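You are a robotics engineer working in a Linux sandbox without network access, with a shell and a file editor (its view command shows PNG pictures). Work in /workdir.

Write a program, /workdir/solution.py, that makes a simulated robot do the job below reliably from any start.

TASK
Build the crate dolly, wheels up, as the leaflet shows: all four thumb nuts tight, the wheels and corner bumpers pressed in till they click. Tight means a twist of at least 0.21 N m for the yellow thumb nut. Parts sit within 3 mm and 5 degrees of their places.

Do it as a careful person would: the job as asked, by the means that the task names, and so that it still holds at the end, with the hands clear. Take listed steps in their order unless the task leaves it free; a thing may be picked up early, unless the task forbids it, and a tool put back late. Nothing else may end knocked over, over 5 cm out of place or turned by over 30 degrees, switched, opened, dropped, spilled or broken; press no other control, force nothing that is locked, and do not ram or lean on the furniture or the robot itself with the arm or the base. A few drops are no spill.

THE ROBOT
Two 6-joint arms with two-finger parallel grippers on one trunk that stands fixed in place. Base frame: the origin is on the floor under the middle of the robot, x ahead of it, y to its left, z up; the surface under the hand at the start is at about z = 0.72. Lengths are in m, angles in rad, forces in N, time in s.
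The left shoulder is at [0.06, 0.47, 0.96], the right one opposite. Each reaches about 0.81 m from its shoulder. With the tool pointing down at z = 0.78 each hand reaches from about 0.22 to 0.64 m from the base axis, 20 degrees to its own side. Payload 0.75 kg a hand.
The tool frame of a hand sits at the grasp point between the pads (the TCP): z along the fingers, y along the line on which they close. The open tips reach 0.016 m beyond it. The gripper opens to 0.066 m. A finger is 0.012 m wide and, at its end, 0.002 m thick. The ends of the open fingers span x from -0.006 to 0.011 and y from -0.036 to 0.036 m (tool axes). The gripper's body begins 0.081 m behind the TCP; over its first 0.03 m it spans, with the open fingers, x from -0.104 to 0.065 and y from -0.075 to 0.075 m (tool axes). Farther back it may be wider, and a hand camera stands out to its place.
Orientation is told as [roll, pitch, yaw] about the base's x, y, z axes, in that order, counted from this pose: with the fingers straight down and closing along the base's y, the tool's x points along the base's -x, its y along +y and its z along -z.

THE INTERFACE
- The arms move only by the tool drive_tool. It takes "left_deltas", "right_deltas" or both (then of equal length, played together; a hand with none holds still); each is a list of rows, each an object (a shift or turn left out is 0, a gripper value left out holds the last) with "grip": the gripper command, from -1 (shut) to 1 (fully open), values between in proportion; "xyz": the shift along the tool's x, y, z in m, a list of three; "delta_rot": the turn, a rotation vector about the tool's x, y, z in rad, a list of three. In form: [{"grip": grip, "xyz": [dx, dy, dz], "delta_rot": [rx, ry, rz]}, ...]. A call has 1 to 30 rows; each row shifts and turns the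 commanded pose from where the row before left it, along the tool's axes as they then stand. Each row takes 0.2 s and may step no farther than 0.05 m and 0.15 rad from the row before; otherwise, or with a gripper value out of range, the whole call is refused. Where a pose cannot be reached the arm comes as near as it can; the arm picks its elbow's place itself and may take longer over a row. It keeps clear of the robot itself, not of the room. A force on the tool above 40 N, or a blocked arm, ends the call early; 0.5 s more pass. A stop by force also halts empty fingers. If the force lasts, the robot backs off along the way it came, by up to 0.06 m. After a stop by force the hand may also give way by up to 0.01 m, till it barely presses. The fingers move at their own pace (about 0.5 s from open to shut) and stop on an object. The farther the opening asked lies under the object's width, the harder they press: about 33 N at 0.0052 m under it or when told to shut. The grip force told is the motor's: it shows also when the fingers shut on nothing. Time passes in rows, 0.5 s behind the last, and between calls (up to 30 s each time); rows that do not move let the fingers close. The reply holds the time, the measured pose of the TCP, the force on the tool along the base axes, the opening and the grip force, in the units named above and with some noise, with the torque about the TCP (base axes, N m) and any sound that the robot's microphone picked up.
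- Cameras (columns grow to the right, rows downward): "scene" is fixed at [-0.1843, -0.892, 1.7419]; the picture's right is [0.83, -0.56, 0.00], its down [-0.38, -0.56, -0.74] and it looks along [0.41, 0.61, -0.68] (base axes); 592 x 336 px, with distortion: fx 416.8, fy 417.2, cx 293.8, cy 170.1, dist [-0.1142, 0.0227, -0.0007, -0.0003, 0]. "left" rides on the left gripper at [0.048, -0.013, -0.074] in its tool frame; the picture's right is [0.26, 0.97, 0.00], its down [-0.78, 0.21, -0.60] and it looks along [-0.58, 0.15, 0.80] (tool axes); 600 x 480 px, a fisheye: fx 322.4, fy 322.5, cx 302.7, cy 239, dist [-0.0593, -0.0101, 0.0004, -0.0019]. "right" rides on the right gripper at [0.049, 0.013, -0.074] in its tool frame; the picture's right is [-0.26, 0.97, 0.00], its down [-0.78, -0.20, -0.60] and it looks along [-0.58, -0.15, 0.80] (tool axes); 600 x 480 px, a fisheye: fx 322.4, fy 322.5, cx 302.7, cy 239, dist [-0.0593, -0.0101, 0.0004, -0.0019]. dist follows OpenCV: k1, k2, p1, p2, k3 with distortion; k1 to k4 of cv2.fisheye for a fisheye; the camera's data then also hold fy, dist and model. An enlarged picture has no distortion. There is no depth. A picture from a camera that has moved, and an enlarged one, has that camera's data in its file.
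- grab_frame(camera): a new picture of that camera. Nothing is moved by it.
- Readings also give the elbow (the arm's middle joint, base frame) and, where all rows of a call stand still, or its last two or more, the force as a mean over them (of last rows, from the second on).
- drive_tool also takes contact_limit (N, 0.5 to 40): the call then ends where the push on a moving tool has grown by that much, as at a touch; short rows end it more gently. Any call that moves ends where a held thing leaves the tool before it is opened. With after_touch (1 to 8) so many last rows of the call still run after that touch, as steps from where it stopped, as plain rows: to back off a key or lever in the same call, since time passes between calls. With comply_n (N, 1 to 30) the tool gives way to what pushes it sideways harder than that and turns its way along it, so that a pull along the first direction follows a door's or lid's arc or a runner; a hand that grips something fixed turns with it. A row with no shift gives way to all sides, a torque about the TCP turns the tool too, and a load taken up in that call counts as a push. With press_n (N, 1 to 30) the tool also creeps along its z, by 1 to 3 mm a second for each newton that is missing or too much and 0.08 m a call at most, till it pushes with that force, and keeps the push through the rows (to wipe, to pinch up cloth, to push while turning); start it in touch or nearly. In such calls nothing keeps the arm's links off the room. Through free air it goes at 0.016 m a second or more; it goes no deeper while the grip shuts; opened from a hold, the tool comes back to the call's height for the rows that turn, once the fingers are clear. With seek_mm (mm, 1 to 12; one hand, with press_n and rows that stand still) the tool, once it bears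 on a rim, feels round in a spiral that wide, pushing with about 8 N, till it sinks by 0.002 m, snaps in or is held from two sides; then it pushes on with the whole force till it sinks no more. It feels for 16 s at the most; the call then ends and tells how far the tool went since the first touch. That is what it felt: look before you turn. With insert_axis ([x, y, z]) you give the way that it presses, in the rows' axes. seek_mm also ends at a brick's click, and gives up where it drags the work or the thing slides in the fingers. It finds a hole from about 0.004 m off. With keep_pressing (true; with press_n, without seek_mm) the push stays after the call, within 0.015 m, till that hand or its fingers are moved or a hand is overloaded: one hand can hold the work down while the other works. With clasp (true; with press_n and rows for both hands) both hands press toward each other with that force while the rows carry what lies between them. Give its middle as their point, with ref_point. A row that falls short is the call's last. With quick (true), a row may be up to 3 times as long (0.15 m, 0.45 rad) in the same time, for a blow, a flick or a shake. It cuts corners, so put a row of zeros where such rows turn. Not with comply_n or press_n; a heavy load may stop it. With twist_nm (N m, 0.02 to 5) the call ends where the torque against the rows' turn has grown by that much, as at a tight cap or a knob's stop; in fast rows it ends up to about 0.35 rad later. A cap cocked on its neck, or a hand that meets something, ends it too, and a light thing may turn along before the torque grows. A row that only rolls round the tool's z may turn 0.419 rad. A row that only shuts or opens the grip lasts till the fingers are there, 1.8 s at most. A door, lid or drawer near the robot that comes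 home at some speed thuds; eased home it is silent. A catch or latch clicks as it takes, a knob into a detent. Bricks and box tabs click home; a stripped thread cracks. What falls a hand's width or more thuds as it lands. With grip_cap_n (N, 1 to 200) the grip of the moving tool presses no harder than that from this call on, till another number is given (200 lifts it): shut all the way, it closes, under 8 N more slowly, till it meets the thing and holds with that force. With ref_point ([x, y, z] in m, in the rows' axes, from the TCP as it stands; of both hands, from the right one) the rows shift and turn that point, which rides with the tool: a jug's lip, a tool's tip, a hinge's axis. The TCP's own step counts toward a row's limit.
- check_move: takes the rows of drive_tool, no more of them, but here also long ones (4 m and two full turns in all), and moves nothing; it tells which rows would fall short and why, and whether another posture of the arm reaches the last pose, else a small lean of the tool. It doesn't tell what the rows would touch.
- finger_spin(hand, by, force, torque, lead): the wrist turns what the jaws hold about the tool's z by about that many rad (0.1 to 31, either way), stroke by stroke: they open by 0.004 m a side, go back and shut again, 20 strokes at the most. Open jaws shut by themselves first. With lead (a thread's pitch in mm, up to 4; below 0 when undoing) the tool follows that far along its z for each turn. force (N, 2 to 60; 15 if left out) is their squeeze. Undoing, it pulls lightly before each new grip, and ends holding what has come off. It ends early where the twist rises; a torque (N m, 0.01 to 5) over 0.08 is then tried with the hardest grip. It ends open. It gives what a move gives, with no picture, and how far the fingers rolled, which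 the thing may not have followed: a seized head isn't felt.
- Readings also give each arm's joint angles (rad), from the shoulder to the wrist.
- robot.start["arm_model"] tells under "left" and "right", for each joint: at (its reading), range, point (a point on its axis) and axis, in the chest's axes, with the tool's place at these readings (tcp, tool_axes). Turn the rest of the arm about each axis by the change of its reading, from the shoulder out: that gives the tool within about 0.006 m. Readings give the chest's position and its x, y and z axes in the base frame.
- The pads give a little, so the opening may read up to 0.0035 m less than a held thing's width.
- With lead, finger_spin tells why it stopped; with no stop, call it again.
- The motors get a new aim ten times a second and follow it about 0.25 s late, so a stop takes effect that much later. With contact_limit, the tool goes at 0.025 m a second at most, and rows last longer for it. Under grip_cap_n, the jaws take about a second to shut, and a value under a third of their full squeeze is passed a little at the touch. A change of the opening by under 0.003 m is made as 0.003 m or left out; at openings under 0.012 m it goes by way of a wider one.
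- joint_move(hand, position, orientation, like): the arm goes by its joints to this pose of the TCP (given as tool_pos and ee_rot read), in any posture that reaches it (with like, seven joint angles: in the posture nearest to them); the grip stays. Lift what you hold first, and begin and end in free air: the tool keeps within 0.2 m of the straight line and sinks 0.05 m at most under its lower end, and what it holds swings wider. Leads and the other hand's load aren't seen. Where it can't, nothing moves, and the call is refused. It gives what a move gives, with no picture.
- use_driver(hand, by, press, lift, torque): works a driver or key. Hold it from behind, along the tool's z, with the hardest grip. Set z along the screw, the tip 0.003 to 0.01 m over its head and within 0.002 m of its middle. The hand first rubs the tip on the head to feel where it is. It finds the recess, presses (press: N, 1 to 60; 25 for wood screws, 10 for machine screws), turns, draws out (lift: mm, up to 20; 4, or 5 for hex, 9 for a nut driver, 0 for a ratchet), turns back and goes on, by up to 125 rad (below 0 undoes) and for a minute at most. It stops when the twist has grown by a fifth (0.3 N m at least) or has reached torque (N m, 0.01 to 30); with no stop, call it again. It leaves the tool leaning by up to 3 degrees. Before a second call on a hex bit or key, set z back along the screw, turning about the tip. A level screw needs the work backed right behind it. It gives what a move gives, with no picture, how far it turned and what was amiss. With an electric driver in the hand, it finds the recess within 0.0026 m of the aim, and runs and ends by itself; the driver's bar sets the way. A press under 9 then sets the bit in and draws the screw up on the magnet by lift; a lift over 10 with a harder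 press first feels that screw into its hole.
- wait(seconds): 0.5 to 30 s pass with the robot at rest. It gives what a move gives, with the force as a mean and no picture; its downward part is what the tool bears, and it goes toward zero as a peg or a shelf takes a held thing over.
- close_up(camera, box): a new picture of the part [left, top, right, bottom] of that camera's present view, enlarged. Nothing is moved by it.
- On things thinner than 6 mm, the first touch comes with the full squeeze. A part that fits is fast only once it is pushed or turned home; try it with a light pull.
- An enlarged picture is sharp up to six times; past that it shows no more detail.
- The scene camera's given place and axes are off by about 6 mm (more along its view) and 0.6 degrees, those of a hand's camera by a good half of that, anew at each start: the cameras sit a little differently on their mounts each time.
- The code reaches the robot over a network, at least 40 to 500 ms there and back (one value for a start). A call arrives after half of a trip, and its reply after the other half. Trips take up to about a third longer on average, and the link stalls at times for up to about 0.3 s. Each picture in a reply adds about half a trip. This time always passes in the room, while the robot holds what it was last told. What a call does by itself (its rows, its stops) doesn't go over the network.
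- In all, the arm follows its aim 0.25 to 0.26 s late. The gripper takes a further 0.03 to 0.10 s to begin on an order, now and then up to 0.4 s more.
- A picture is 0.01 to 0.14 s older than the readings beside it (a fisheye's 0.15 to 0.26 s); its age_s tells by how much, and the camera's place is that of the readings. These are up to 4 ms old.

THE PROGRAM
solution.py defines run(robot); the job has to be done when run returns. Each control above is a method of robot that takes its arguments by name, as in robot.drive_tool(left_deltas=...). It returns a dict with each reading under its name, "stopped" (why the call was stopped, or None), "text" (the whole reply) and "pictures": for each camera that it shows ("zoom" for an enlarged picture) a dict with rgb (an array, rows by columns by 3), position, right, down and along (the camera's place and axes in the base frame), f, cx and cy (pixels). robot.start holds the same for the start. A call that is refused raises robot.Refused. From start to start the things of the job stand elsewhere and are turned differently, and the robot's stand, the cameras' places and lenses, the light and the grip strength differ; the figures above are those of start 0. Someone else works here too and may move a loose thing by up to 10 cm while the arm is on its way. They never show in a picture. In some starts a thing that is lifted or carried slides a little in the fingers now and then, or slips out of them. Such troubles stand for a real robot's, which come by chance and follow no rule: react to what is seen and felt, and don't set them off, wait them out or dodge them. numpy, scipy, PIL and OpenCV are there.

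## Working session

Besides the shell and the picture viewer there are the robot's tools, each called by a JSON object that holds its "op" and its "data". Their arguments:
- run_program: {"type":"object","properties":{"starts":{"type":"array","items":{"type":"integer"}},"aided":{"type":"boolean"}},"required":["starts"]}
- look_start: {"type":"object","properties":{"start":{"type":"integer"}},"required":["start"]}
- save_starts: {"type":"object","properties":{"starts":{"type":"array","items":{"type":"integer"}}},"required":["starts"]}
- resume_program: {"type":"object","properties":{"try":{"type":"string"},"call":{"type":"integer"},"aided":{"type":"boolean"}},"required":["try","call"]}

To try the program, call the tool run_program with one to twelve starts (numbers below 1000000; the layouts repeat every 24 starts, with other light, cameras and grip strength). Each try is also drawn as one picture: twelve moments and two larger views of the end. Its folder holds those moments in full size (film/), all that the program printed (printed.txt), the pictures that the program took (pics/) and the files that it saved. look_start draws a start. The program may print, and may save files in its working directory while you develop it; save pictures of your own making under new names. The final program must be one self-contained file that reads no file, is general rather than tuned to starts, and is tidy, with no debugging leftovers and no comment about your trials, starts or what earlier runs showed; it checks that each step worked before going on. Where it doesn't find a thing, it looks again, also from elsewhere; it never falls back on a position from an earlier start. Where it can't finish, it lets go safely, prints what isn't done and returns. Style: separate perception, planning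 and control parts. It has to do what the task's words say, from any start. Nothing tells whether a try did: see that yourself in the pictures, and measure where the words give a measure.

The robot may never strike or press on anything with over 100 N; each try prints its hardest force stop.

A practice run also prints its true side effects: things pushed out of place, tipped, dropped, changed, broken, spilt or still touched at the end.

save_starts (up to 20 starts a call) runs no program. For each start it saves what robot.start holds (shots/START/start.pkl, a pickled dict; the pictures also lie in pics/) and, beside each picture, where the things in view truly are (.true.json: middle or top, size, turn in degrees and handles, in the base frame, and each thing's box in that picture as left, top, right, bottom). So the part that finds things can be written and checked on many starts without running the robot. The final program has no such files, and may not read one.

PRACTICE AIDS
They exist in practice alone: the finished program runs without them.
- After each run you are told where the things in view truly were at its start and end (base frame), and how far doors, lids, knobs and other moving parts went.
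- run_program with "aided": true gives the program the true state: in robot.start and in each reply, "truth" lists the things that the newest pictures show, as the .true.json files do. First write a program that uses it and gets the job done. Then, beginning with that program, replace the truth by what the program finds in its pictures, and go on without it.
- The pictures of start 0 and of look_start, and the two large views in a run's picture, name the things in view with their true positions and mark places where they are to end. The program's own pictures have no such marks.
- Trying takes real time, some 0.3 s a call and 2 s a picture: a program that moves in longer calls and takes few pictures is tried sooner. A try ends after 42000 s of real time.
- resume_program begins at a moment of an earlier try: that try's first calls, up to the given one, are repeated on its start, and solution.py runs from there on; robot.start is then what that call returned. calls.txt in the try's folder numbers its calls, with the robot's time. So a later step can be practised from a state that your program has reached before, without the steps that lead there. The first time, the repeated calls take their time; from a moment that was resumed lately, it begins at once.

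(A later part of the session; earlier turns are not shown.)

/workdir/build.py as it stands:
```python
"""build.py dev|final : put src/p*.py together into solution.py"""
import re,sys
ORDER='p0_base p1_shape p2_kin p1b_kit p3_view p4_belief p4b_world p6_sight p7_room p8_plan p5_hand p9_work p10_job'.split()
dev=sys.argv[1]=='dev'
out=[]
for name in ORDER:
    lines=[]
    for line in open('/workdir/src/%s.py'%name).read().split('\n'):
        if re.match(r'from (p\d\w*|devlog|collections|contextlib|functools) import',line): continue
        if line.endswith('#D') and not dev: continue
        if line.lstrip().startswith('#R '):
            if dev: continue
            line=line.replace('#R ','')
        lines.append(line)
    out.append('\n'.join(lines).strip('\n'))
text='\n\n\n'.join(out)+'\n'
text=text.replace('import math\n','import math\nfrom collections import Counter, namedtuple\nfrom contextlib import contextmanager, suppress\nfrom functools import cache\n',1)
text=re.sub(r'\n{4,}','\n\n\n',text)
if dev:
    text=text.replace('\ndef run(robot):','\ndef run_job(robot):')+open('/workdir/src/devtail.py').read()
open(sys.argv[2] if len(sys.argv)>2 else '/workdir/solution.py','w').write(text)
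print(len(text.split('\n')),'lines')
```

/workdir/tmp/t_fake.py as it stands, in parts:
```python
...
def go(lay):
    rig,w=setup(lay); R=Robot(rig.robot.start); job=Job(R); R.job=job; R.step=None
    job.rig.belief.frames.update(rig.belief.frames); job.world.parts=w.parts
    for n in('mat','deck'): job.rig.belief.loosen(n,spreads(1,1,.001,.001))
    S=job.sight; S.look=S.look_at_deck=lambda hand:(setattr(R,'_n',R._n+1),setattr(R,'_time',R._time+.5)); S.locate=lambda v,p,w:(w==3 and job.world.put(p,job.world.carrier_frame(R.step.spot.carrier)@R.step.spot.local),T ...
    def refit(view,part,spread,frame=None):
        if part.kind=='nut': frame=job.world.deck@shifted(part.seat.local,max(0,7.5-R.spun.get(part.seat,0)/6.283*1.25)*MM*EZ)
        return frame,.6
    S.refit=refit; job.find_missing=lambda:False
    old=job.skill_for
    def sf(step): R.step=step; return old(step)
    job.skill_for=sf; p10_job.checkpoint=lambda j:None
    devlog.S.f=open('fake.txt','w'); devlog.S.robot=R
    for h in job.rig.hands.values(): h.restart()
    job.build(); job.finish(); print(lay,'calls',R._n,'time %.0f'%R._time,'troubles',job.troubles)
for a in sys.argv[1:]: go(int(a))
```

```bash
cd /workdir/tmp; sed -i 's/job.build(); job.finish(); print/job.build(); job.finish(); job.report(); print/' t_fake.py; (timeout 550 python3 t_fake.py 1 2>&1 | tail -8) & (timeout 550 python3 t_fake.py 14 2>&1 | tail -8); wait; cd ..; cp -r src src_035; python3 build.py final; python3 tmp/lint.py solution.py; awk 'length>120' solution.py; tail -75 solution.py; python3 -c "
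import solution; print('import ok')"
```

```text
                 ~~~~~~~~~~~~^^^^^^^^^^^^
  File "/workdir/src/p6_sight.py", line 316, in patches
    grid, _, contrast = self.from_above(view, kind)
                        ~~~~~~~~~~~~~~~^^^^^^^^^^^^
  File "/workdir/src/p6_sight.py", line 305, in from_above
    middle = np.clip(view.eye[:2], TABLE_LOW, TABLE_HIGH)
                     ^^^^^^^^
AttributeError: 'tuple' object has no attribute 'eye'
The dolly is built.
The far left nut was tightened with 0.49 N m.
The far right nut was tightened with 0.49 N m.
The near left nut was tightened with 0.49 N m.
The near right nut was tightened with 0.49 N m.
1 calls 981 time 1661 troubles []
3284 lines
once: ['__len__', '__str__']
undefined: ['refusal']
attr never read: []
twice: []
            for part in self.world.loose():
                part.score *= 0.8
            for part in self.world.loose(self.world.stages()[0][0].kind):
                self.scout.view(self.world.frame(part)[:3, 3], [part.kind], True, 0.2)
        else:
            for part in self.world.loose():
                self.world.forget(part)
            self.searches.clear()
            self.scout.survey()

    def tidy_up(self):
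        """Deal with what a failed step has left: a lost load, a lost deck, a load that is still held."""
        for hand in self.rig.hands.values():
            if hand.load and not hand.holds_load():
                self.world.lose(hand.load)
                hand.load = None
                return True
        if not self.world.deck_found:
            self.scout.find_deck()
            return True
        for hand in self.rig.hands.values():
            if hand.load:
                self.unload(hand)
                return True
        return False

    def unload(self, hand):
        """Put the load down at a free spot; failing that twice, just where it is."""
        self.unloadings += 1
        step = self.planner.spot_for_load(hand) if self.unloadings < 3 else None
        if step:
            self.carrying.put_down(hand, step.spot)
        else:
            self.carrying.abandon(hand)

    def find_missing(self):
        """Look for parts that are not accounted for; for those of later steps only once."""
        needed = self.world.stages()[0][0].kind
        for kind in KINDS:
            if self.world.missing(kind) > 0 and self.searches[kind] < (4 if kind == needed else 1):
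                self.searches[kind] += 1
                if self.scout.search(kind, self.searches[kind] - 1):
                    self.searches[kind] = 0
                return True
        return False

    def finish(self):
        """Let go of what is still held, and take the hands clear."""
        for hand in self.rig.hands.values():
            with suppress(Trouble):
                if hand.load:
                    self.carrying.abandon(hand)
                self.mover.park(hand)

    def report(self):
        undone = [str(seat) for seat in self.world.seats if not seat.done]
        print("Not done: " + ", ".join(undone) if undone else "The dolly is built.")
        for seat in self.world.seats:
            if seat.done and seat.kind == "nut":
                print(f"The {seat} was tightened with {max(seat.part.twists):.2f} N m.")
            if seat.silent_presses >= Pressing.MOST_PRESSES:
                print(f"The {seat} was pressed with full force, but not heard to click.")
        for trouble, count in Counter(self.troubles).items():
            print(f"Setback ({count} x): {trouble}.")


def run(robot):
    cv2.setNumThreads(1)
    job = Job(robot)
    try:
        job.begin()
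        job.build()
    finally:
        job.finish()
        job.report()
import ok
```

```bash
cd /workdir/tmp; timeout 500 python3 t_plan.py 14 | cut -c1-420; timeout 500 python3 t_fake.py 19 2>&1 | tail -2
```

```text
14 (0.1, 0.05) 6s n33 top863 [2, 4, 4, 3, 4] Lbr:n16/16 Rbr:@d-12,-9024/24 <<-94,22 p8>> Lbr:f16/16 Lfo:fl0/2 Rfo:fr16/16 Rfo:nr0/2 Lfo:nl8/8 Lnu:fl7/6 flP8 Lnu:nl0/2 flP8 Rnu:nr0/2 frP8 <<-94,-55 p8>> Rnu:fr7/6 frP8 Rwh:fr1/2 fr5 Lwh:fl40/48!8 fl11 Lwh:nl45/43!10 fl5 MISSING wheel Rbu:fr0/2 fr5 Lbu:fl12/12 fl11 <<40,0 p8>> Lbu:nl29/31 fl0 Rbu:nr44/45!7 fr0
The near right nut was tightened with 0.49 N m.
19 calls 1053 time 1798 troubles []
```

{"op": "run_program", "data": {"starts": [142,143,144,145,146,147,148,149,150,151,152,153]}}

```text
start 142: the program ran to its end; ended at 2394 s after 1502 calls; force stops 0; side effects: none; picture: runs/035_start142/film.png
truly, at the start (base frame, m): dolly brace middle [0.357, 0.092, 0.74], turned -90.0 degrees; dolly brace middle [0.357, -0.252, 0.74], turned -90.0 degrees; wheel fork middle [0.466, 0.21, 0.747], turned 9.0 degrees; wheel fork middle [0.638, 0.169, 0.747], turned -93.0 degrees; wheel fork middle [0.465, -0.338, 0.747], turned -90.0 degrees; wheel fork middle [0.592, -0.338, 0.747], turned -90.0 degrees; yellow thumb nut middle [0.512, 0.371, 0.728], turned -94.0 degrees; dolly wheel middle [0.584, 0.392, 0.739], turned 80.0 degrees; corner bumper middle [0.388, 0.382, 0.73], turned -5.0 degrees; yellow thumb nut middle [0.325, 0.289, 0.734], turned -70.0 degrees; dolly wheel middle [0.654, 0.289, 0.745], turned -97.0 degrees; corner bumper middle [0.597, 0.313, 0.736], turned -90.0 degrees; yellow thumb nut middle [0.427, -0.405, 0.734], turned -90.0 degrees; dolly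 wheel middle [0.507, -0.408, 0.751], turned -90.0 degrees; corner bumper middle [0.496, -0.532, 0.73], turned -136.0 degrees; yellow thumb nut middle [0.372, -0.439, 0.734], turned 111.0 degrees
truly, at the end (base frame, m): dolly brace middle [0.6, -0.079, 0.746], turned -90.0 degrees; dolly brace middle [0.468, -0.079, 0.746], turned -90.0 degrees; wheel fork middle [0.467, 0.027, 0.771], turned 180.0 degrees; wheel fork middle [0.6, 0.027, 0.771], turned -180.0 degrees; wheel fork middle [0.6, -0.186, 0.771], turned 0.0 degrees; wheel fork middle [0.468, -0.186, 0.771], turned 0.0 degrees; yellow thumb nut middle [0.467, -0.007, 0.761], turned -85.0 degrees; dolly wheel middle [0.467, 0.055, 0.784], turned 180.0 degrees; corner bumper middle [0.421, 0.108, 0.753], turned -31.0 degrees; yellow thumb nut middle [0.599, -0.007, 0.761], turned 179.0 degrees; dolly wheel middle [0.6, 0.055, 0.784], turned -180.0 degrees; corner bumper middle [0.645, 0.108, 0.753], turned -147.0 degrees; yellow thumb nut middle [0.599, -0.151, 0.761], turned -108.0 degrees; dolly wheel middle [0.6, -0.214, 0.784], turned 0.0 degrees; corner bumper middle [0.645, -0.266, 0.753], turned 30.0 degrees; yellow thumb nut middle [0.467, -0.151, 0.761], turned -172.0 degrees
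The dolly is built.
The far left nut was tightened with 0.55 N m.
The far right nut was tightened with 0.50 N m.
The near left nut was tightened with 0.50 N m.
The near right nut was tightened with 0.47 N m.
Setback (1 x): the fork is no longer there.
Setback (1 x): stopped in row 13 (right hand): the held thing left the tool.
Setback (1 x): the deck has crept out of reach.
Setback (1 x): the far right bumper does not go on.

start 143: the program ran to its end; ended at 1982 s after 1292 calls; force stops 0; side effects: none; picture: runs/035_start143/film.png
truly, at the start (base frame, m): dolly brace middle [0.357, 0.142, 0.74], turned -90.0 degrees; dolly brace middle [0.357, -0.202, 0.74], turned -90.0 degrees; wheel fork middle [0.331, 0.356, 0.747], turned 86.0 degrees; wheel fork middle [0.593, 0.228, 0.747], turned -90.0 degrees; wheel fork middle [0.465, -0.288, 0.747], turned -90.0 degrees; wheel fork middle [0.61, -0.27, 0.747], turned 103.0 degrees; yellow thumb nut middle [0.443, 0.45, 0.728], turned 170.0 degrees; dolly wheel middle [0.542, 0.459, 0.739], turned 84.0 degrees; corner bumper middle [0.464, 0.291, 0.736], turned 41.0 degrees; yellow thumb nut middle [0.413, 0.226, 0.734], turned 58.0 degrees; dolly wheel middle [0.556, 0.342, 0.745], turned 171.0 degrees; corner bumper middle [0.65, 0.362, 0.736], turned -76.0 degrees; yellow thumb nut middle [0.443, -0.338, 0.734], turned -31.0 degrees; dolly wheel middle [0.549, -0.36, 0.745], turned -90.0 degrees; corner bumper middle [0.529, -0.482, 0.73], turned -2.0 degrees; yellow thumb nut middle [0.394, -0.404, 0.734], turned 32.0 degrees
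truly, at the end (base frame, m): dolly brace middle [0.599, -0.03, 0.746], turned -90.0 degrees; dolly brace middle [0.468, -0.029, 0.746], turned -90.0 degrees; wheel fork middle [0.467, 0.077, 0.771], turned 180.0 degrees; wheel fork middle [0.599, 0.078, 0.771], turned 180.0 degrees; wheel fork middle [0.599, -0.135, 0.771], turned 0.0 degrees; wheel fork middle [0.467, -0.136, 0.771], turned 0.0 degrees; yellow thumb nut middle [0.467, 0.043, 0.761], turned 78.0 degrees; dolly wheel middle [0.468, 0.106, 0.784], turned 180.0 degrees; corner bumper middle [0.645, 0.158, 0.753], turned -123.0 degrees; yellow thumb nut middle [0.599, 0.043, 0.761], turned -32.0 degrees; dolly wheel middle [0.599, 0.106, 0.784], turned 180.0 degrees; corner bumper middle [0.421, 0.158, 0.753], turned 29.0 degrees; yellow thumb nut middle [0.467, -0.101, 0.761], turned -44.0 degrees; dolly wheel middle [0.599, -0.164, 0.784], turned -179.0 degrees; corner bumper middle [0.645, -0.216, 0.753], turned 105.0 degrees; yellow thumb nut middle [0.599, -0.101, 0.761], turned 130.0 degrees
truly, parts that move: barcode reader clear key slides from 0 (shut) to 2 (open) mm: -0 at the start, -0 to -0 on the way, -0 at the end; barcode reader power key slides from 0 (shut) to 2 (open) mm: -0 at the start, -0 to -0 on the way, -0 at the end
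The dolly is built.
The far left nut was tightened with 0.43 N m.
The far right nut was tightened with 0.54 N m.
The near left nut was tightened with 0.53 N m.
The near right nut was tightened with 0.51 N m.
Setback (1 x): the nut is no longer there.

start 144: the program ran to its end; ended at 1514 s after 927 calls; force stops 6, the hardest at 45 N; side effects: none; picture: runs/035_start144/film.png
truly, at the start (base frame, m): dolly brace middle [0.307, 0.142, 0.74], turned -90.0 degrees; dolly brace middle [0.307, -0.202, 0.74], turned -90.0 degrees; wheel fork middle [0.416, 0.228, 0.747], turned -90.0 degrees; wheel fork middle [0.543, 0.228, 0.747], turned -90.0 degrees; wheel fork middle [0.415, -0.288, 0.747], turned -90.0 degrees; wheel fork middle [0.542, -0.288, 0.747], turned -90.0 degrees; yellow thumb nut middle [0.249, 0.135, 0.728], turned 79.0 degrees; dolly wheel middle [0.541, 0.473, 0.739], turned 72.0 degrees; corner bumper middle [0.436, 0.355, 0.736], turned -78.0 degrees; yellow thumb nut middle [0.456, 0.426, 0.728], turned 94.0 degrees; dolly wheel middle [0.61, 0.34, 0.745], turned -20.0 degrees; corner bumper middle [0.547, 0.363, 0.736], turned -90.0 degrees; yellow thumb nut middle [0.377, -0.355, 0.734], turned -90.0 degrees; dolly wheel middle [0.457, -0.358, 0.751], turned -90.0 degrees; corner bumper middle [0.395, -0.44, 0.736], turned 124.0 degrees; yellow thumb nut middle [0.295, -0.425, 0.734], turned 108.0 degrees
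truly, at the end (base frame, m): dolly brace middle [0.545, -0.021, 0.746], turned -88.0 degrees; dolly brace middle [0.413, -0.025, 0.746], turned -88.0 degrees; wheel fork middle [0.411, 0.081, 0.771], turned -179.0 degrees; wheel fork middle [0.542, 0.084, 0.771], turned -178.0 degrees; wheel fork middle [0.549, -0.127, 0.771], turned 2.0 degrees; wheel fork middle [0.417, -0.132, 0.771], turned 2.0 degrees; yellow thumb nut middle [0.464, 0.245, 0.734], turned 77.0 degrees; dolly wheel middle [0.541, 0.473, 0.739], turned 72.0 degrees; corner bumper middle [0.438, 0.354, 0.736], turned -78.0 degrees; yellow thumb nut middle [0.411, 0.046, 0.761], turned -7.0 degrees; dolly wheel middle [0.612, 0.339, 0.745], turned -20.0 degrees; corner bumper middle [0.549, 0.362, 0.736], turned -90.0 degrees; yellow thumb nut middle [0.415, -0.097, 0.761], turned 43.0 degrees; dolly wheel middle [0.459, -0.359, 0.751], turned -90.0 degrees; corner bumper middle [0.397, -0.441, 0.736], turned 124.0 degrees; yellow thumb nut middle [0.297, -0.426, 0.734], turned 108.0 degrees
Not done: far left nut, far left wheel, far left bumper, far right nut, far right wheel, far right bumper, near left wheel, near left bumper, near right wheel, near right bumper
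The near left nut was tightened with 0.48 N m.
The near right nut was tightened with 0.45 N m.
Setback (4 x): stopped in row 2 (left hand): the force on the tool passed its limit at 40 N (the readings are from after the stop).
Setback (1 x): stopped in row 1 (left hand): the force on the tool passed its limit at 42 N (the readings are from after the stop).
Setback (33 x): something is in the way of the hand.
Setback (1 x): the nut lies otherwise than it seemed.
Setback (1 x): stopped in row 2 (left hand): the force on the tool passed its limit at 45 N (the readings are from after the stop).

start 145: the program ran to its end; ended at 1850 s after 1178 calls; force stops 0; side effects: none; picture: runs/035_start145/film.png
truly, at the start (base frame, m): dolly brace middle [0.307, 0.092, 0.74], turned -90.0 degrees; dolly brace middle [0.307, -0.252, 0.74], turned -90.0 degrees; wheel fork middle [0.416, 0.178, 0.747], turned -90.0 degrees; wheel fork middle [0.543, 0.178, 0.747], turned -90.0 degrees; wheel fork middle [0.415, -0.338, 0.747], turned -90.0 degrees; wheel fork middle [0.542, -0.338, 0.747], turned -90.0 degrees; yellow thumb nut middle [0.401, 0.243, 0.734], turned 26.0 degrees; dolly wheel middle [0.57, 0.423, 0.739], turned 91.0 degrees; corner bumper middle [0.337, 0.352, 0.734], turned -52.0 degrees; yellow thumb nut middle [0.318, 0.298, 0.734], turned 89.0 degrees; dolly wheel middle [0.606, 0.255, 0.745], turned -88.0 degrees; corner bumper middle [0.547, 0.313, 0.736], turned -90.0 degrees; yellow thumb nut middle [0.377, -0.405, 0.734], turned -90.0 degrees; dolly wheel middle [0.457, -0.408, 0.751], turned -90.0 degrees; corner bumper middle [0.603, -0.524, 0.73], turned -42.0 degrees; yellow thumb nut middle [0.545, -0.529, 0.728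], turned 175.0 degrees
truly, at the end (base frame, m): dolly brace middle [0.548, -0.081, 0.746], turned -90.0 degrees; dolly brace middle [0.416, -0.081, 0.746], turned -90.0 degrees; wheel fork middle [0.416, 0.026, 0.771], turned -180.0 degrees; wheel fork middle [0.548, 0.025, 0.771], turned -180.0 degrees; wheel fork middle [0.548, -0.186, 0.771], turned 1.0 degrees; wheel fork middle [0.416, -0.187, 0.771], turned 0.0 degrees; yellow thumb nut middle [0.416, -0.009, 0.761], turned -111.0 degrees; dolly wheel middle [0.416, 0.054, 0.784], turned 180.0 degrees; corner bumper middle [0.37, 0.106, 0.753], turned 128.0 degrees; yellow thumb nut middle [0.548, -0.009, 0.761], turned -52.0 degrees; dolly wheel middle [0.548, 0.054, 0.784], turned -180.0 degrees; corner bumper middle [0.594, 0.107, 0.753], turned 135.0 degrees; yellow thumb nut middle [0.416, -0.153, 0.761], turned 169.0 degrees; dolly wheel middle [0.549, -0.215, 0.784], turned 0.0 degrees; yellow thumb nut middle [0.548, -0.152, 0.761], turned 158.0 degrees; dolly wheel middle [0.416, -0.216, 0.784], turned -180.0 degrees
The dolly is built.
The far left nut was tightened with 0.46 N m.
The far right nut was tightened with 0.49 N m.
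The near left nut was tightened with 0.45 N m.
The near right nut was tightened with 0.51 N m.
Setback (1 x): the fork has slid too far in the hand.
Setback (1 x): the bumper is no longer there.

start 146: the program ran to its end; ended at 1798 s after 1148 calls; force stops 0; side effects: none; picture: runs/035_start146/film.png
truly, at the start (base frame, m): dolly brace middle [0.307, 0.142, 0.74], turned -90.0 degrees; dolly brace middle [0.307, -0.202, 0.74], turned -90.0 degrees; wheel fork middle [0.399, 0.306, 0.747], turned 176.0 degrees; wheel fork middle [0.543, 0.228, 0.747], turned -90.0 degrees; wheel fork middle [0.415, -0.288, 0.747], turned -90.0 degrees; wheel fork middle [0.542, -0.288, 0.747], turned -90.0 degrees; yellow thumb nut middle [0.471, 0.346, 0.734], turned 111.0 degrees; dolly wheel middle [0.487, 0.439, 0.739], turned -55.0 degrees; corner bumper middle [0.295, 0.389, 0.736], turned 38.0 degrees; yellow thumb nut middle [0.452, 0.28, 0.734], turned -10.0 degrees; dolly wheel middle [0.547, 0.298, 0.751], turned -90.0 degrees; corner bumper middle [0.547, 0.363, 0.736], turned -90.0 degrees; yellow thumb nut middle [0.377, -0.355, 0.734], turned -90.0 degrees; dolly wheel middle [0.457, -0.358, 0.751], turned -90.0 degrees; corner bumper middle [0.457, -0.485, 0.73], turned -59.0 degrees; yellow thumb nut middle [0.377, -0.42, 0.734], turned -90.0 degrees
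truly, at the end (base frame, m): dolly brace middle [0.549, -0.03, 0.746], turned -90.0 degrees; dolly brace middle [0.417, -0.03, 0.746], turned -90.0 degrees; wheel fork middle [0.549, 0.076, 0.771], turned 180.0 degrees; wheel fork middle [0.417, 0.076, 0.771], turned 180.0 degrees; wheel fork middle [0.417, -0.137, 0.771], turned 0.0 degrees; wheel fork middle [0.548, -0.137, 0.771], turned 0.0 degrees; yellow thumb nut middle [0.548, 0.042, 0.761], turned 128.0 degrees; dolly wheel middle [0.417, 0.105, 0.784], turned -180.0 degrees; corner bumper middle [0.37, 0.157, 0.753], turned -9.0 degrees; dolly wheel middle [0.549, 0.104, 0.784], turned -180.0 degrees; corner bumper middle [0.594, 0.157, 0.753], turned 135.0 degrees; yellow thumb nut middle [0.548, -0.102, 0.761], turned -5.0 degrees; dolly wheel middle [0.549, -0.165, 0.784], turned -1.0 degrees; corner bumper middle [0.594, -0.217, 0.753], turned 150.0 degrees; yellow thumb nut middle [0.416, -0.102, 0.761], turned 22.0 degrees; dolly wheel middle [0.417, -0.165, 0.784], turned 0.0 degrees
The dolly is built.
The far left nut was tightened with 0.48 N m.
The far right nut was tightened with 0.46 N m.
The near left nut was tightened with 0.56 N m.
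The near right nut was tightened with 0.48 N m.
Setback (1 x): the brace has slid too far in the hand.

start 147: the program ran to its end; ended at 2058 s after 1251 calls; force stops 0; side effects: none; picture: runs/035_start147/film.png
truly, at the start (base frame, m): dolly brace middle [0.357, 0.192, 0.74], turned -90.0 degrees; dolly brace middle [0.357, -0.152, 0.74], turned -90.0 degrees; wheel fork middle [0.465, 0.32, 0.747], turned 17.0 degrees; wheel fork middle [0.593, 0.278, 0.747], turned -90.0 degrees; wheel fork middle [0.465, -0.238, 0.747], turned -90.0 degrees; wheel fork middle [0.632, -0.248, 0.747], turned -80.0 degrees; yellow thumb nut middle [0.548, 0.519, 0.728], turned 76.0 degrees; dolly wheel middle [0.464, 0.417, 0.745], turned 83.0 degrees; corner bumper middle [0.467, 0.498, 0.73], turned -68.0 degrees; yellow thumb nut middle [0.523, 0.428, 0.734], turned 78.0 degrees; dolly wheel middle [0.595, 0.358, 0.745], turned 167.0 degrees; corner bumper middle [0.597, 0.413, 0.736], turned -90.0 degrees; yellow thumb nut middle [0.427, -0.305, 0.734], turned -90.0 degrees; dolly wheel middle [0.507, -0.308, 0.751], turned -90.0 degrees; corner bumper middle [0.413, -0.392, 0.736], turned -114.0 degrees; yellow thumb nut middle [0.671, -0.387, 0.731], turned -89.0 degrees
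truly, at the end (base frame, m): dolly brace middle [0.466, 0.021, 0.746], turned -90.0 degrees; dolly brace middle [0.597, 0.019, 0.746], turned -90.0 degrees; wheel fork middle [0.598, 0.126, 0.771], turned -180.0 degrees; wheel fork middle [0.466, 0.127, 0.771], turned 180.0 degrees; wheel fork middle [0.597, -0.087, 0.771], turned 1.0 degrees; wheel fork middle [0.466, -0.086, 0.771], turned 0.0 degrees; yellow thumb nut middle [0.598, 0.092, 0.761], turned 58.0 degrees; dolly wheel middle [0.598, 0.154, 0.784], turned -180.0 degrees; corner bumper middle [0.42, 0.207, 0.753], turned -58.0 degrees; yellow thumb nut middle [0.466, 0.092, 0.761], turned 61.0 degrees; dolly wheel middle [0.467, 0.156, 0.784], turned 180.0 degrees; corner bumper middle [0.644, 0.207, 0.753], turned -136.0 degrees; yellow thumb nut middle [0.597, -0.052, 0.761], turned -172.0 degrees; dolly wheel middle [0.598, -0.116, 0.784], turned 1.0 degrees; corner bumper middle [0.643, -0.167, 0.753], turned 36.0 degrees; yellow thumb nut middle [0.465, -0.052, 0.761], turned -172.0 degrees
The dolly is built.
The far left nut was tightened with 0.48 N m.
The far right nut was tightened with 0.51 N m.
The near left nut was tightened with 0.47 N m.
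The near right nut was tightened with 0.57 N m.
Setback (1 x): the nut is no longer there.

start 148: the program ran to its end; ended at 2162 s after 1138 calls; force stops 0; side effects: none; picture: runs/035_start148/film.png
truly, at the start (base frame, m): dolly brace middle [0.307, 0.192, 0.74], turned -90.0 degrees; dolly brace middle [0.307, -0.152, 0.74], turned -90.0 degrees; wheel fork middle [0.424, 0.295, 0.747], turned 12.0 degrees; wheel fork middle [0.542, 0.278, 0.747], turned -90.0 degrees; wheel fork middle [0.415, -0.238, 0.747], turned -90.0 degrees; wheel fork middle [0.542, -0.238, 0.747], turned -90.0 degrees; yellow thumb nut middle [0.333, 0.521, 0.728], turned 113.0 degrees; dolly wheel middle [0.282, 0.436, 0.745], turned 131.0 degrees; corner bumper middle [0.503, 0.506, 0.73], turned 13.0 degrees; yellow thumb nut middle [0.354, 0.45, 0.728], turned 78.0 degrees; dolly wheel middle [0.505, 0.391, 0.745], turned 116.0 degrees; corner bumper middle [0.607, 0.405, 0.736], turned -158.0 degrees; yellow thumb nut middle [0.377, -0.305, 0.734], turned -90.0 degrees; dolly wheel middle [0.429, -0.304, 0.745], turned -79.0 degrees; corner bumper middle [0.436, -0.421, 0.73], turned 65.0 degrees; yellow thumb nut middle [0.515, -0.337, 0.734], turned 171.0 degrees
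truly, at the end (base frame, m): dolly brace middle [0.418, 0.02, 0.746], turned -90.0 degrees; dolly brace middle [0.551, 0.019, 0.746], turned -90.0 degrees; wheel fork middle [0.551, 0.126, 0.771], turned -180.0 degrees; wheel fork middle [0.418, 0.126, 0.771], turned -180.0 degrees; wheel fork middle [0.419, -0.087, 0.771], turned 1.0 degrees; wheel fork middle [0.551, -0.087, 0.771], turned 0.0 degrees; yellow thumb nut middle [0.418, 0.092, 0.761], turned 82.0 degrees; dolly wheel middle [0.55, 0.155, 0.784], turned 180.0 degrees; corner bumper middle [0.596, 0.207, 0.753], turned -48.0 degrees; yellow thumb nut middle [0.55, 0.092, 0.761], turned -62.0 degrees; dolly wheel middle [0.418, 0.155, 0.784], turned -180.0 degrees; corner bumper middle [0.372, 0.206, 0.753], turned -52.0 degrees; yellow thumb nut middle [0.419, -0.052, 0.761], turned -120.0 degrees; dolly wheel middle [0.419, -0.115, 0.784], turned -180.0 degrees; corner bumper middle [0.373, -0.168, 0.753], turned -180.0 degrees; yellow thumb nut middle [0.551, -0.052, 0.761], turned -7.0 degrees
The dolly is built.
The far left nut was tightened with 0.46 N m.
The far right nut was tightened with 0.49 N m.
The near left nut was tightened with 0.50 N m.
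The near right nut was tightened with 0.46 N m.
Setback (1 x): the bumper is no longer there.

start 149: the program ran to its end; ended at 2258 s after 1267 calls; force stops 0; side effects: none; picture: runs/035_start149/film.png
truly, at the start (base frame, m): dolly brace middle [0.407, 0.192, 0.74], turned -90.0 degrees; dolly brace middle [0.407, -0.152, 0.74], turned -90.0 degrees; wheel fork middle [0.516, 0.278, 0.747], turned -90.0 degrees; wheel fork middle [0.643, 0.278, 0.747], turned -90.0 degrees; wheel fork middle [0.515, -0.238, 0.747], turned -90.0 degrees; wheel fork middle [0.642, -0.238, 0.747], turned -90.0 degrees; yellow thumb nut middle [0.388, 0.487, 0.728], turned -164.0 degrees; dolly wheel middle [0.486, 0.464, 0.739], turned 5.0 degrees; corner bumper middle [0.5, 0.408, 0.736], turned -1.0 degrees; yellow thumb nut middle [0.634, 0.494, 0.728], turned 96.0 degrees; dolly wheel middle [0.691, 0.34, 0.745], turned 10.0 degrees; corner bumper middle [0.674, 0.414, 0.736], turned -180.0 degrees; yellow thumb nut middle [0.499, -0.313, 0.734], turned -145.0 degrees; dolly wheel middle [0.557, -0.308, 0.751], turned -90.0 degrees; corner bumper middle [0.729, -0.433, 0.73], turned 81.0 degrees; yellow thumb nut middle [0.391, -0.382, 0.734], turned -8.0 degrees
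truly, at the end (base frame, m): dolly brace middle [0.517, 0.019, 0.746], turned -90.0 degrees; dolly brace middle [0.649, 0.019, 0.746], turned -90.0 degrees; wheel fork middle [0.649, 0.125, 0.771], turned 180.0 degrees; wheel fork middle [0.517, 0.125, 0.771], turned 180.0 degrees; wheel fork middle [0.648, -0.087, 0.771], turned 0.0 degrees; wheel fork middle [0.516, -0.087, 0.771], turned 0.0 degrees; dolly wheel middle [0.649, 0.154, 0.784], turned 180.0 degrees; corner bumper middle [0.694, 0.206, 0.753], turned -125.0 degrees; yellow thumb nut middle [0.648, 0.091, 0.761], turned 50.0 degrees; dolly wheel middle [0.517, 0.154, 0.784], turned 179.0 degrees; corner bumper middle [0.47, 0.206, 0.753], turned -76.0 degrees; yellow thumb nut middle [0.516, -0.053, 0.761], turned -13.0 degrees; dolly wheel middle [0.648, -0.116, 0.784], turned 180.0 degrees; corner bumper middle [0.47, -0.168, 0.753], turned 156.0 degrees; yellow thumb nut middle [0.648, -0.053, 0.761], turned -122.0 degrees; dolly wheel middle [0.516, -0.116, 0.784], turned 0.0 degrees
The dolly is built.
The far left nut was tightened with 0.50 N m.
The far right nut was tightened with 0.53 N m.
The near left nut was tightened with 0.49 N m.
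The near right nut was tightened with 0.53 N m.
Setback (1 x): stopped in row 7 (right hand): the held thing left the tool.

start 150: the program ran to its end; ended at 2122 s after 1300 calls; force stops 0; side effects: none; picture: runs/035_start150/film.png
truly, at the start (base frame, m): dolly brace middle [0.357, 0.042, 0.74], turned -90.0 degrees; dolly brace middle [0.357, -0.302, 0.74], turned -90.0 degrees; wheel fork middle [0.466, 0.128, 0.747], turned -90.0 degrees; wheel fork middle [0.593, 0.128, 0.747], turned -90.0 degrees; wheel fork middle [0.474, -0.401, 0.747], turned 88.0 degrees; wheel fork middle [0.592, -0.388, 0.747], turned -90.0 degrees; yellow thumb nut middle [0.369, 0.256, 0.734], turned 127.0 degrees; dolly wheel middle [0.438, 0.307, 0.739], turned 94.0 degrees; corner bumper middle [0.535, 0.343, 0.73], turned -173.0 degrees; yellow thumb nut middle [0.301, 0.106, 0.728], turned -121.0 degrees; dolly wheel middle [0.597, 0.198, 0.751], turned -90.0 degrees; corner bumper middle [0.62, 0.267, 0.736], turned -64.0 degrees; yellow thumb nut middle [0.427, -0.455, 0.734], turned -90.0 degrees; dolly wheel middle [0.507, -0.458, 0.751], turned -90.0 degrees; corner bumper middle [0.651, -0.532, 0.736], turned 112.0 degrees; yellow thumb nut middle [0.515, -0.579, 0.728], turned -114.0 degrees
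truly, at the end (base frame, m): dolly brace middle [0.465, -0.13, 0.746], turned -91.0 degrees; dolly brace middle [0.597, -0.133, 0.746], turned -91.0 degrees; wheel fork middle [0.467, -0.025, 0.771], turned 179.0 degrees; wheel fork middle [0.599, -0.026, 0.771], turned 179.0 degrees; wheel fork middle [0.464, -0.237, 0.771], turned 0.0 degrees; wheel fork middle [0.596, -0.239, 0.771], turned -1.0 degrees; yellow thumb nut middle [0.466, -0.058, 0.761], turned -117.0 degrees; dolly wheel middle [0.468, 0.004, 0.784], turned 179.0 degrees; corner bumper middle [0.422, 0.057, 0.753], turned 117.0 degrees; yellow thumb nut middle [0.598, -0.06, 0.761], turned -140.0 degrees; dolly wheel middle [0.6, 0.002, 0.784], turned 0.0 degrees; corner bumper middle [0.646, 0.054, 0.753], turned 29.0 degrees; yellow thumb nut middle [0.464, -0.202, 0.761], turned 29.0 degrees; dolly wheel middle [0.596, -0.267, 0.784], turned -1.0 degrees; corner bumper middle [0.417, -0.317, 0.753], turned -67.0 degrees; yellow thumb nut middle [0.596, -0.204, 0.761], turned -65.0 degrees
The dolly is built.
The far left nut was tightened with 0.56 N m.
The far right nut was tightened with 0.51 N m.
The near left nut was tightened with 0.53 N m.
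The near right nut was tightened with 0.50 N m.
Setback (1 x): the wheel is no longer there.
Setback (1 x): the far left bumper does not go on.

start 151: the program ran to its end; ended at 2192 s after 1393 calls; force stops 0; side effects: none; picture: runs/035_start151/film.png
truly, at the start (base frame, m): dolly brace middle [0.357, 0.192, 0.74], turned -90.0 degrees; dolly brace middle [0.357, -0.152, 0.74], turned -90.0 degrees; wheel fork middle [0.478, 0.486, 0.741], turned -87.0 degrees; wheel fork middle [0.637, 0.258, 0.747], turned -90.0 degrees; wheel fork middle [0.47, -0.222, 0.747], turned -104.0 degrees; wheel fork middle [0.592, -0.238, 0.747], turned -90.0 degrees; yellow thumb nut middle [0.293, 0.08, 0.728], turned 54.0 degrees; dolly wheel middle [0.434, 0.364, 0.745], turned -110.0 degrees; corner bumper middle [0.451, 0.286, 0.736], turned -113.0 degrees; yellow thumb nut middle [0.296, 0.211, 0.728], turned 114.0 degrees; dolly wheel middle [0.597, 0.348, 0.751], turned -90.0 degrees; corner bumper middle [0.664, 0.332, 0.736], turned 86.0 degrees; yellow thumb nut middle [0.427, -0.305, 0.734], turned -90.0 degrees; dolly wheel middle [0.507, -0.308, 0.751], turned -90.0 degrees; corner bumper middle [0.336, -0.375, 0.736], turned 3.0 degrees; yellow thumb nut middle [0.416, -0.395, 0.734], turned 46.0 degrees
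truly, at the end (base frame, m): dolly brace middle [0.465, 0.02, 0.746], turned -90.0 degrees; dolly brace middle [0.597, 0.018, 0.746], turned -90.0 degrees; wheel fork middle [0.597, 0.125, 0.771], turned 180.0 degrees; wheel fork middle [0.465, 0.126, 0.771], turned -180.0 degrees; wheel fork middle [0.596, -0.088, 0.771], turned 0.0 degrees; wheel fork middle [0.465, -0.088, 0.771], turned 0.0 degrees; yellow thumb nut middle [0.465, 0.092, 0.761], turned -116.0 degrees; dolly wheel middle [0.465, 0.154, 0.784], turned -180.0 degrees; corner bumper middle [0.643, 0.206, 0.753], turned 123.0 degrees; yellow thumb nut middle [0.597, 0.091, 0.761], turned -114.0 degrees; dolly wheel middle [0.598, 0.154, 0.784], turned 0.0 degrees; corner bumper middle [0.419, 0.207, 0.753], turned -65.0 degrees; yellow thumb nut middle [0.597, -0.053, 0.761], turned 11.0 degrees; dolly wheel middle [0.596, -0.117, 0.784], turned 0.0 degrees; corner bumper middle [0.418, -0.167, 0.753], turned 34.0 degrees; yellow thumb nut middle [0.465, -0.052, 0.761], turned -174.0 degrees
The dolly is built.
The far left nut was tightened with 0.49 N m.
The far right nut was tightened with 0.47 N m.
The near left nut was tightened with 0.49 N m.
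The near right nut was tightened with 0.46 N m.
Setback (1 x): the bumper is no longer there.

start 152: the program ran to its end; ended at 1909 s after 1222 calls; force stops 0; side effects: none; picture: runs/035_start152/film.png
truly, at the start (base frame, m): dolly brace middle [0.357, 0.092, 0.74], turned -90.0 degrees; dolly brace middle [0.357, -0.252, 0.74], turned -90.0 degrees; wheel fork middle [0.466, 0.178, 0.747], turned -90.0 degrees; wheel fork middle [0.604, 0.18, 0.747], turned 81.0 degrees; wheel fork middle [0.465, -0.338, 0.747], turned -90.0 degrees; wheel fork middle [0.601, -0.339, 0.747], turned 84.0 degrees; yellow thumb nut middle [0.646, 0.397, 0.728], turned -13.0 degrees; dolly wheel middle [0.51, 0.305, 0.745], turned -168.0 degrees; corner bumper middle [0.574, 0.412, 0.73], turned 60.0 degrees; yellow thumb nut middle [0.403, 0.305, 0.734], turned -116.0 degrees; dolly wheel middle [0.656, 0.273, 0.745], turned 71.0 degrees; corner bumper middle [0.597, 0.313, 0.736], turned -90.0 degrees; yellow thumb nut middle [0.427, -0.405, 0.734], turned -90.0 degrees; dolly wheel middle [0.507, -0.408, 0.751], turned -90.0 degrees; corner bumper middle [0.539, -0.507, 0.735], turned 172.0 degrees; yellow thumb nut middle [0.336, -0.508, 0.731], turned 143.0 degrees
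truly, at the end (base frame, m): dolly brace middle [0.598, -0.08, 0.746], turned -90.0 degrees; dolly brace middle [0.466, -0.08, 0.746], turned -90.0 degrees; wheel fork middle [0.599, 0.025, 0.771], turned 179.0 degrees; wheel fork middle [0.468, 0.026, 0.771], turned 180.0 degrees; wheel fork middle [0.598, -0.187, 0.771], turned 0.0 degrees; wheel fork middle [0.466, -0.186, 0.771], turned 0.0 degrees; yellow thumb nut middle [0.467, -0.008, 0.761], turned -45.0 degrees; dolly wheel middle [0.468, 0.055, 0.784], turned 180.0 degrees; corner bumper middle [0.421, 0.107, 0.753], turned 16.0 degrees; yellow thumb nut middle [0.599, -0.009, 0.761], turned 148.0 degrees; dolly wheel middle [0.6, 0.053, 0.784], turned 179.0 degrees; corner bumper middle [0.645, 0.106, 0.753], turned -167.0 degrees; yellow thumb nut middle [0.598, -0.153, 0.761], turned 157.0 degrees; dolly wheel middle [0.598, -0.216, 0.784], turned -1.0 degrees; corner bumper middle [0.419, -0.267, 0.753], turned -44.0 degrees; yellow thumb nut middle [0.466, -0.152, 0.761], turned -105.0 degrees
The dolly is built.
The far left nut was tightened with 0.52 N m.
The far right nut was tightened with 0.48 N m.
The near left nut was tightened with 0.46 N m.
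The near right nut was tightened with 0.45 N m.
Setback (1 x): the fork is no longer there.

start 153: the program ran to its end; ended at 1828 s after 1210 calls; force stops 0; side effects: none; picture: runs/035_start153/film.png
truly, at the start (base frame, m): dolly brace middle [0.307, 0.142, 0.74], turned -90.0 degrees; dolly brace middle [0.307, -0.202, 0.74], turned -90.0 degrees; wheel fork middle [0.416, 0.228, 0.747], turned -90.0 degrees; wheel fork middle [0.543, 0.228, 0.747], turned -90.0 degrees; wheel fork middle [0.439, -0.271, 0.747], turned 84.0 degrees; wheel fork middle [0.557, -0.275, 0.747], turned 77.0 degrees; yellow thumb nut middle [0.368, 0.352, 0.734], turned -64.0 degrees; dolly wheel middle [0.403, 0.434, 0.739], turned 92.0 degrees; corner bumper middle [0.251, 0.202, 0.73], turned 154.0 degrees; yellow thumb nut middle [0.273, 0.431, 0.728], turned -73.0 degrees; dolly wheel middle [0.504, 0.29, 0.745], turned 20.0 degrees; corner bumper middle [0.524, 0.368, 0.736], turned 135.0 degrees; yellow thumb nut middle [0.373, -0.336, 0.734], turned 96.0 degrees; dolly wheel middle [0.457, -0.358, 0.751], turned -90.0 degrees; corner bumper middle [0.323, -0.482, 0.73], turned 171.0 degrees; yellow thumb nut middle [0.584, -0.412, 0.734], turned -97.0 degrees
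truly, at the end (base frame, m): dolly brace middle [0.549, -0.031, 0.746], turned -90.0 degrees; dolly brace middle [0.416, -0.031, 0.746], turned -90.0 degrees; wheel fork middle [0.416, 0.077, 0.771], turned -180.0 degrees; wheel fork middle [0.549, 0.076, 0.771], turned -180.0 degrees; wheel fork middle [0.417, -0.138, 0.771], turned 0.0 degrees; wheel fork middle [0.549, -0.137, 0.771], turned 0.0 degrees; yellow thumb nut middle [0.416, 0.042, 0.761], turned 130.0 degrees; dolly wheel middle [0.416, 0.105, 0.784], turned -180.0 degrees; corner bumper middle [0.37, 0.156, 0.753], turned 110.0 degrees; yellow thumb nut middle [0.548, 0.042, 0.761], turned 117.0 degrees; dolly wheel middle [0.548, 0.104, 0.784], turned -180.0 degrees; corner bumper middle [0.594, 0.157, 0.753], turned 77.0 degrees; yellow thumb nut middle [0.416, -0.102, 0.761], turned 168.0 degrees; dolly wheel middle [0.549, -0.166, 0.784], turned 0.0 degrees; corner bumper middle [0.371, -0.218, 0.753], turned -113.0 degrees; yellow thumb nut middle [0.548, -0.102, 0.761], turned 101.0 degrees
The dolly is built.
The far left nut was tightened with 0.47 N m.
The far right nut was tightened with 0.47 N m.
The near left nut was tightened with 0.50 N m.
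The near right nut was tightened with 0.49 N m.
```

```bash
cd /workdir; ls; ls runs | tail -20; ls runs/035_start144; cat runs/035_start144/printed.txt | tail -30; ls runs/035_start144/pics | tail -30
```

```text
build.py
pics
runs
shots
solution.py
src
src_018
src_020
src_021
src_022
src_022b
src_023
src_024
src_025
src_027
src_034
src_035
src_old
start0
tmp
034_start134
034_start135
034_start136
034_start137
034_start138
034_start139
034_start140
034_start141
035_start142
035_start143
035_start144
035_start145
035_start146
035_start147
035_start148
035_start149
035_start150
035_start151
035_start152
035_start153
calls.txt
film
film.png
pics
printed.txt
solution.py
Not done: far left nut, far left wheel, far left bumper, far right nut, far right wheel, far right bumper, near left wheel, near left bumper, near right wheel, near right bumper
The near left nut was tightened with 0.48 N m.
The near right nut was tightened with 0.45 N m.
Setback (4 x): stopped in row 2 (left hand): the force on the tool passed its limit at 40 N (the readings are from after the stop).
Setback (1 x): stopped in row 1 (left hand): the force on the tool passed its limit at 42 N (the readings are from after the stop).
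Setback (33 x): something is in the way of the hand.
Setback (1 x): the nut lies otherwise than it seemed.
Setback (1 x): stopped in row 2 (left hand): the force on the tool passed its limit at 45 N (the readings are from after the stop).
907_left.json
907_left.png
915_left.json
915_left.png
917_left.json
917_left.png
925_left.json
925_left.png
927_left.json
927_left.png
935_left.json
935_left.png
937_left.json
937_left.png
947_left.json
947_left.png
949_left.json
949_left.png
957_left.json
957_left.png
959_left.json
959_left.png
967_left.json
967_left.png
969_left.json
969_left.png
978_left.json
978_left.png
980_left.json
980_left.png
```

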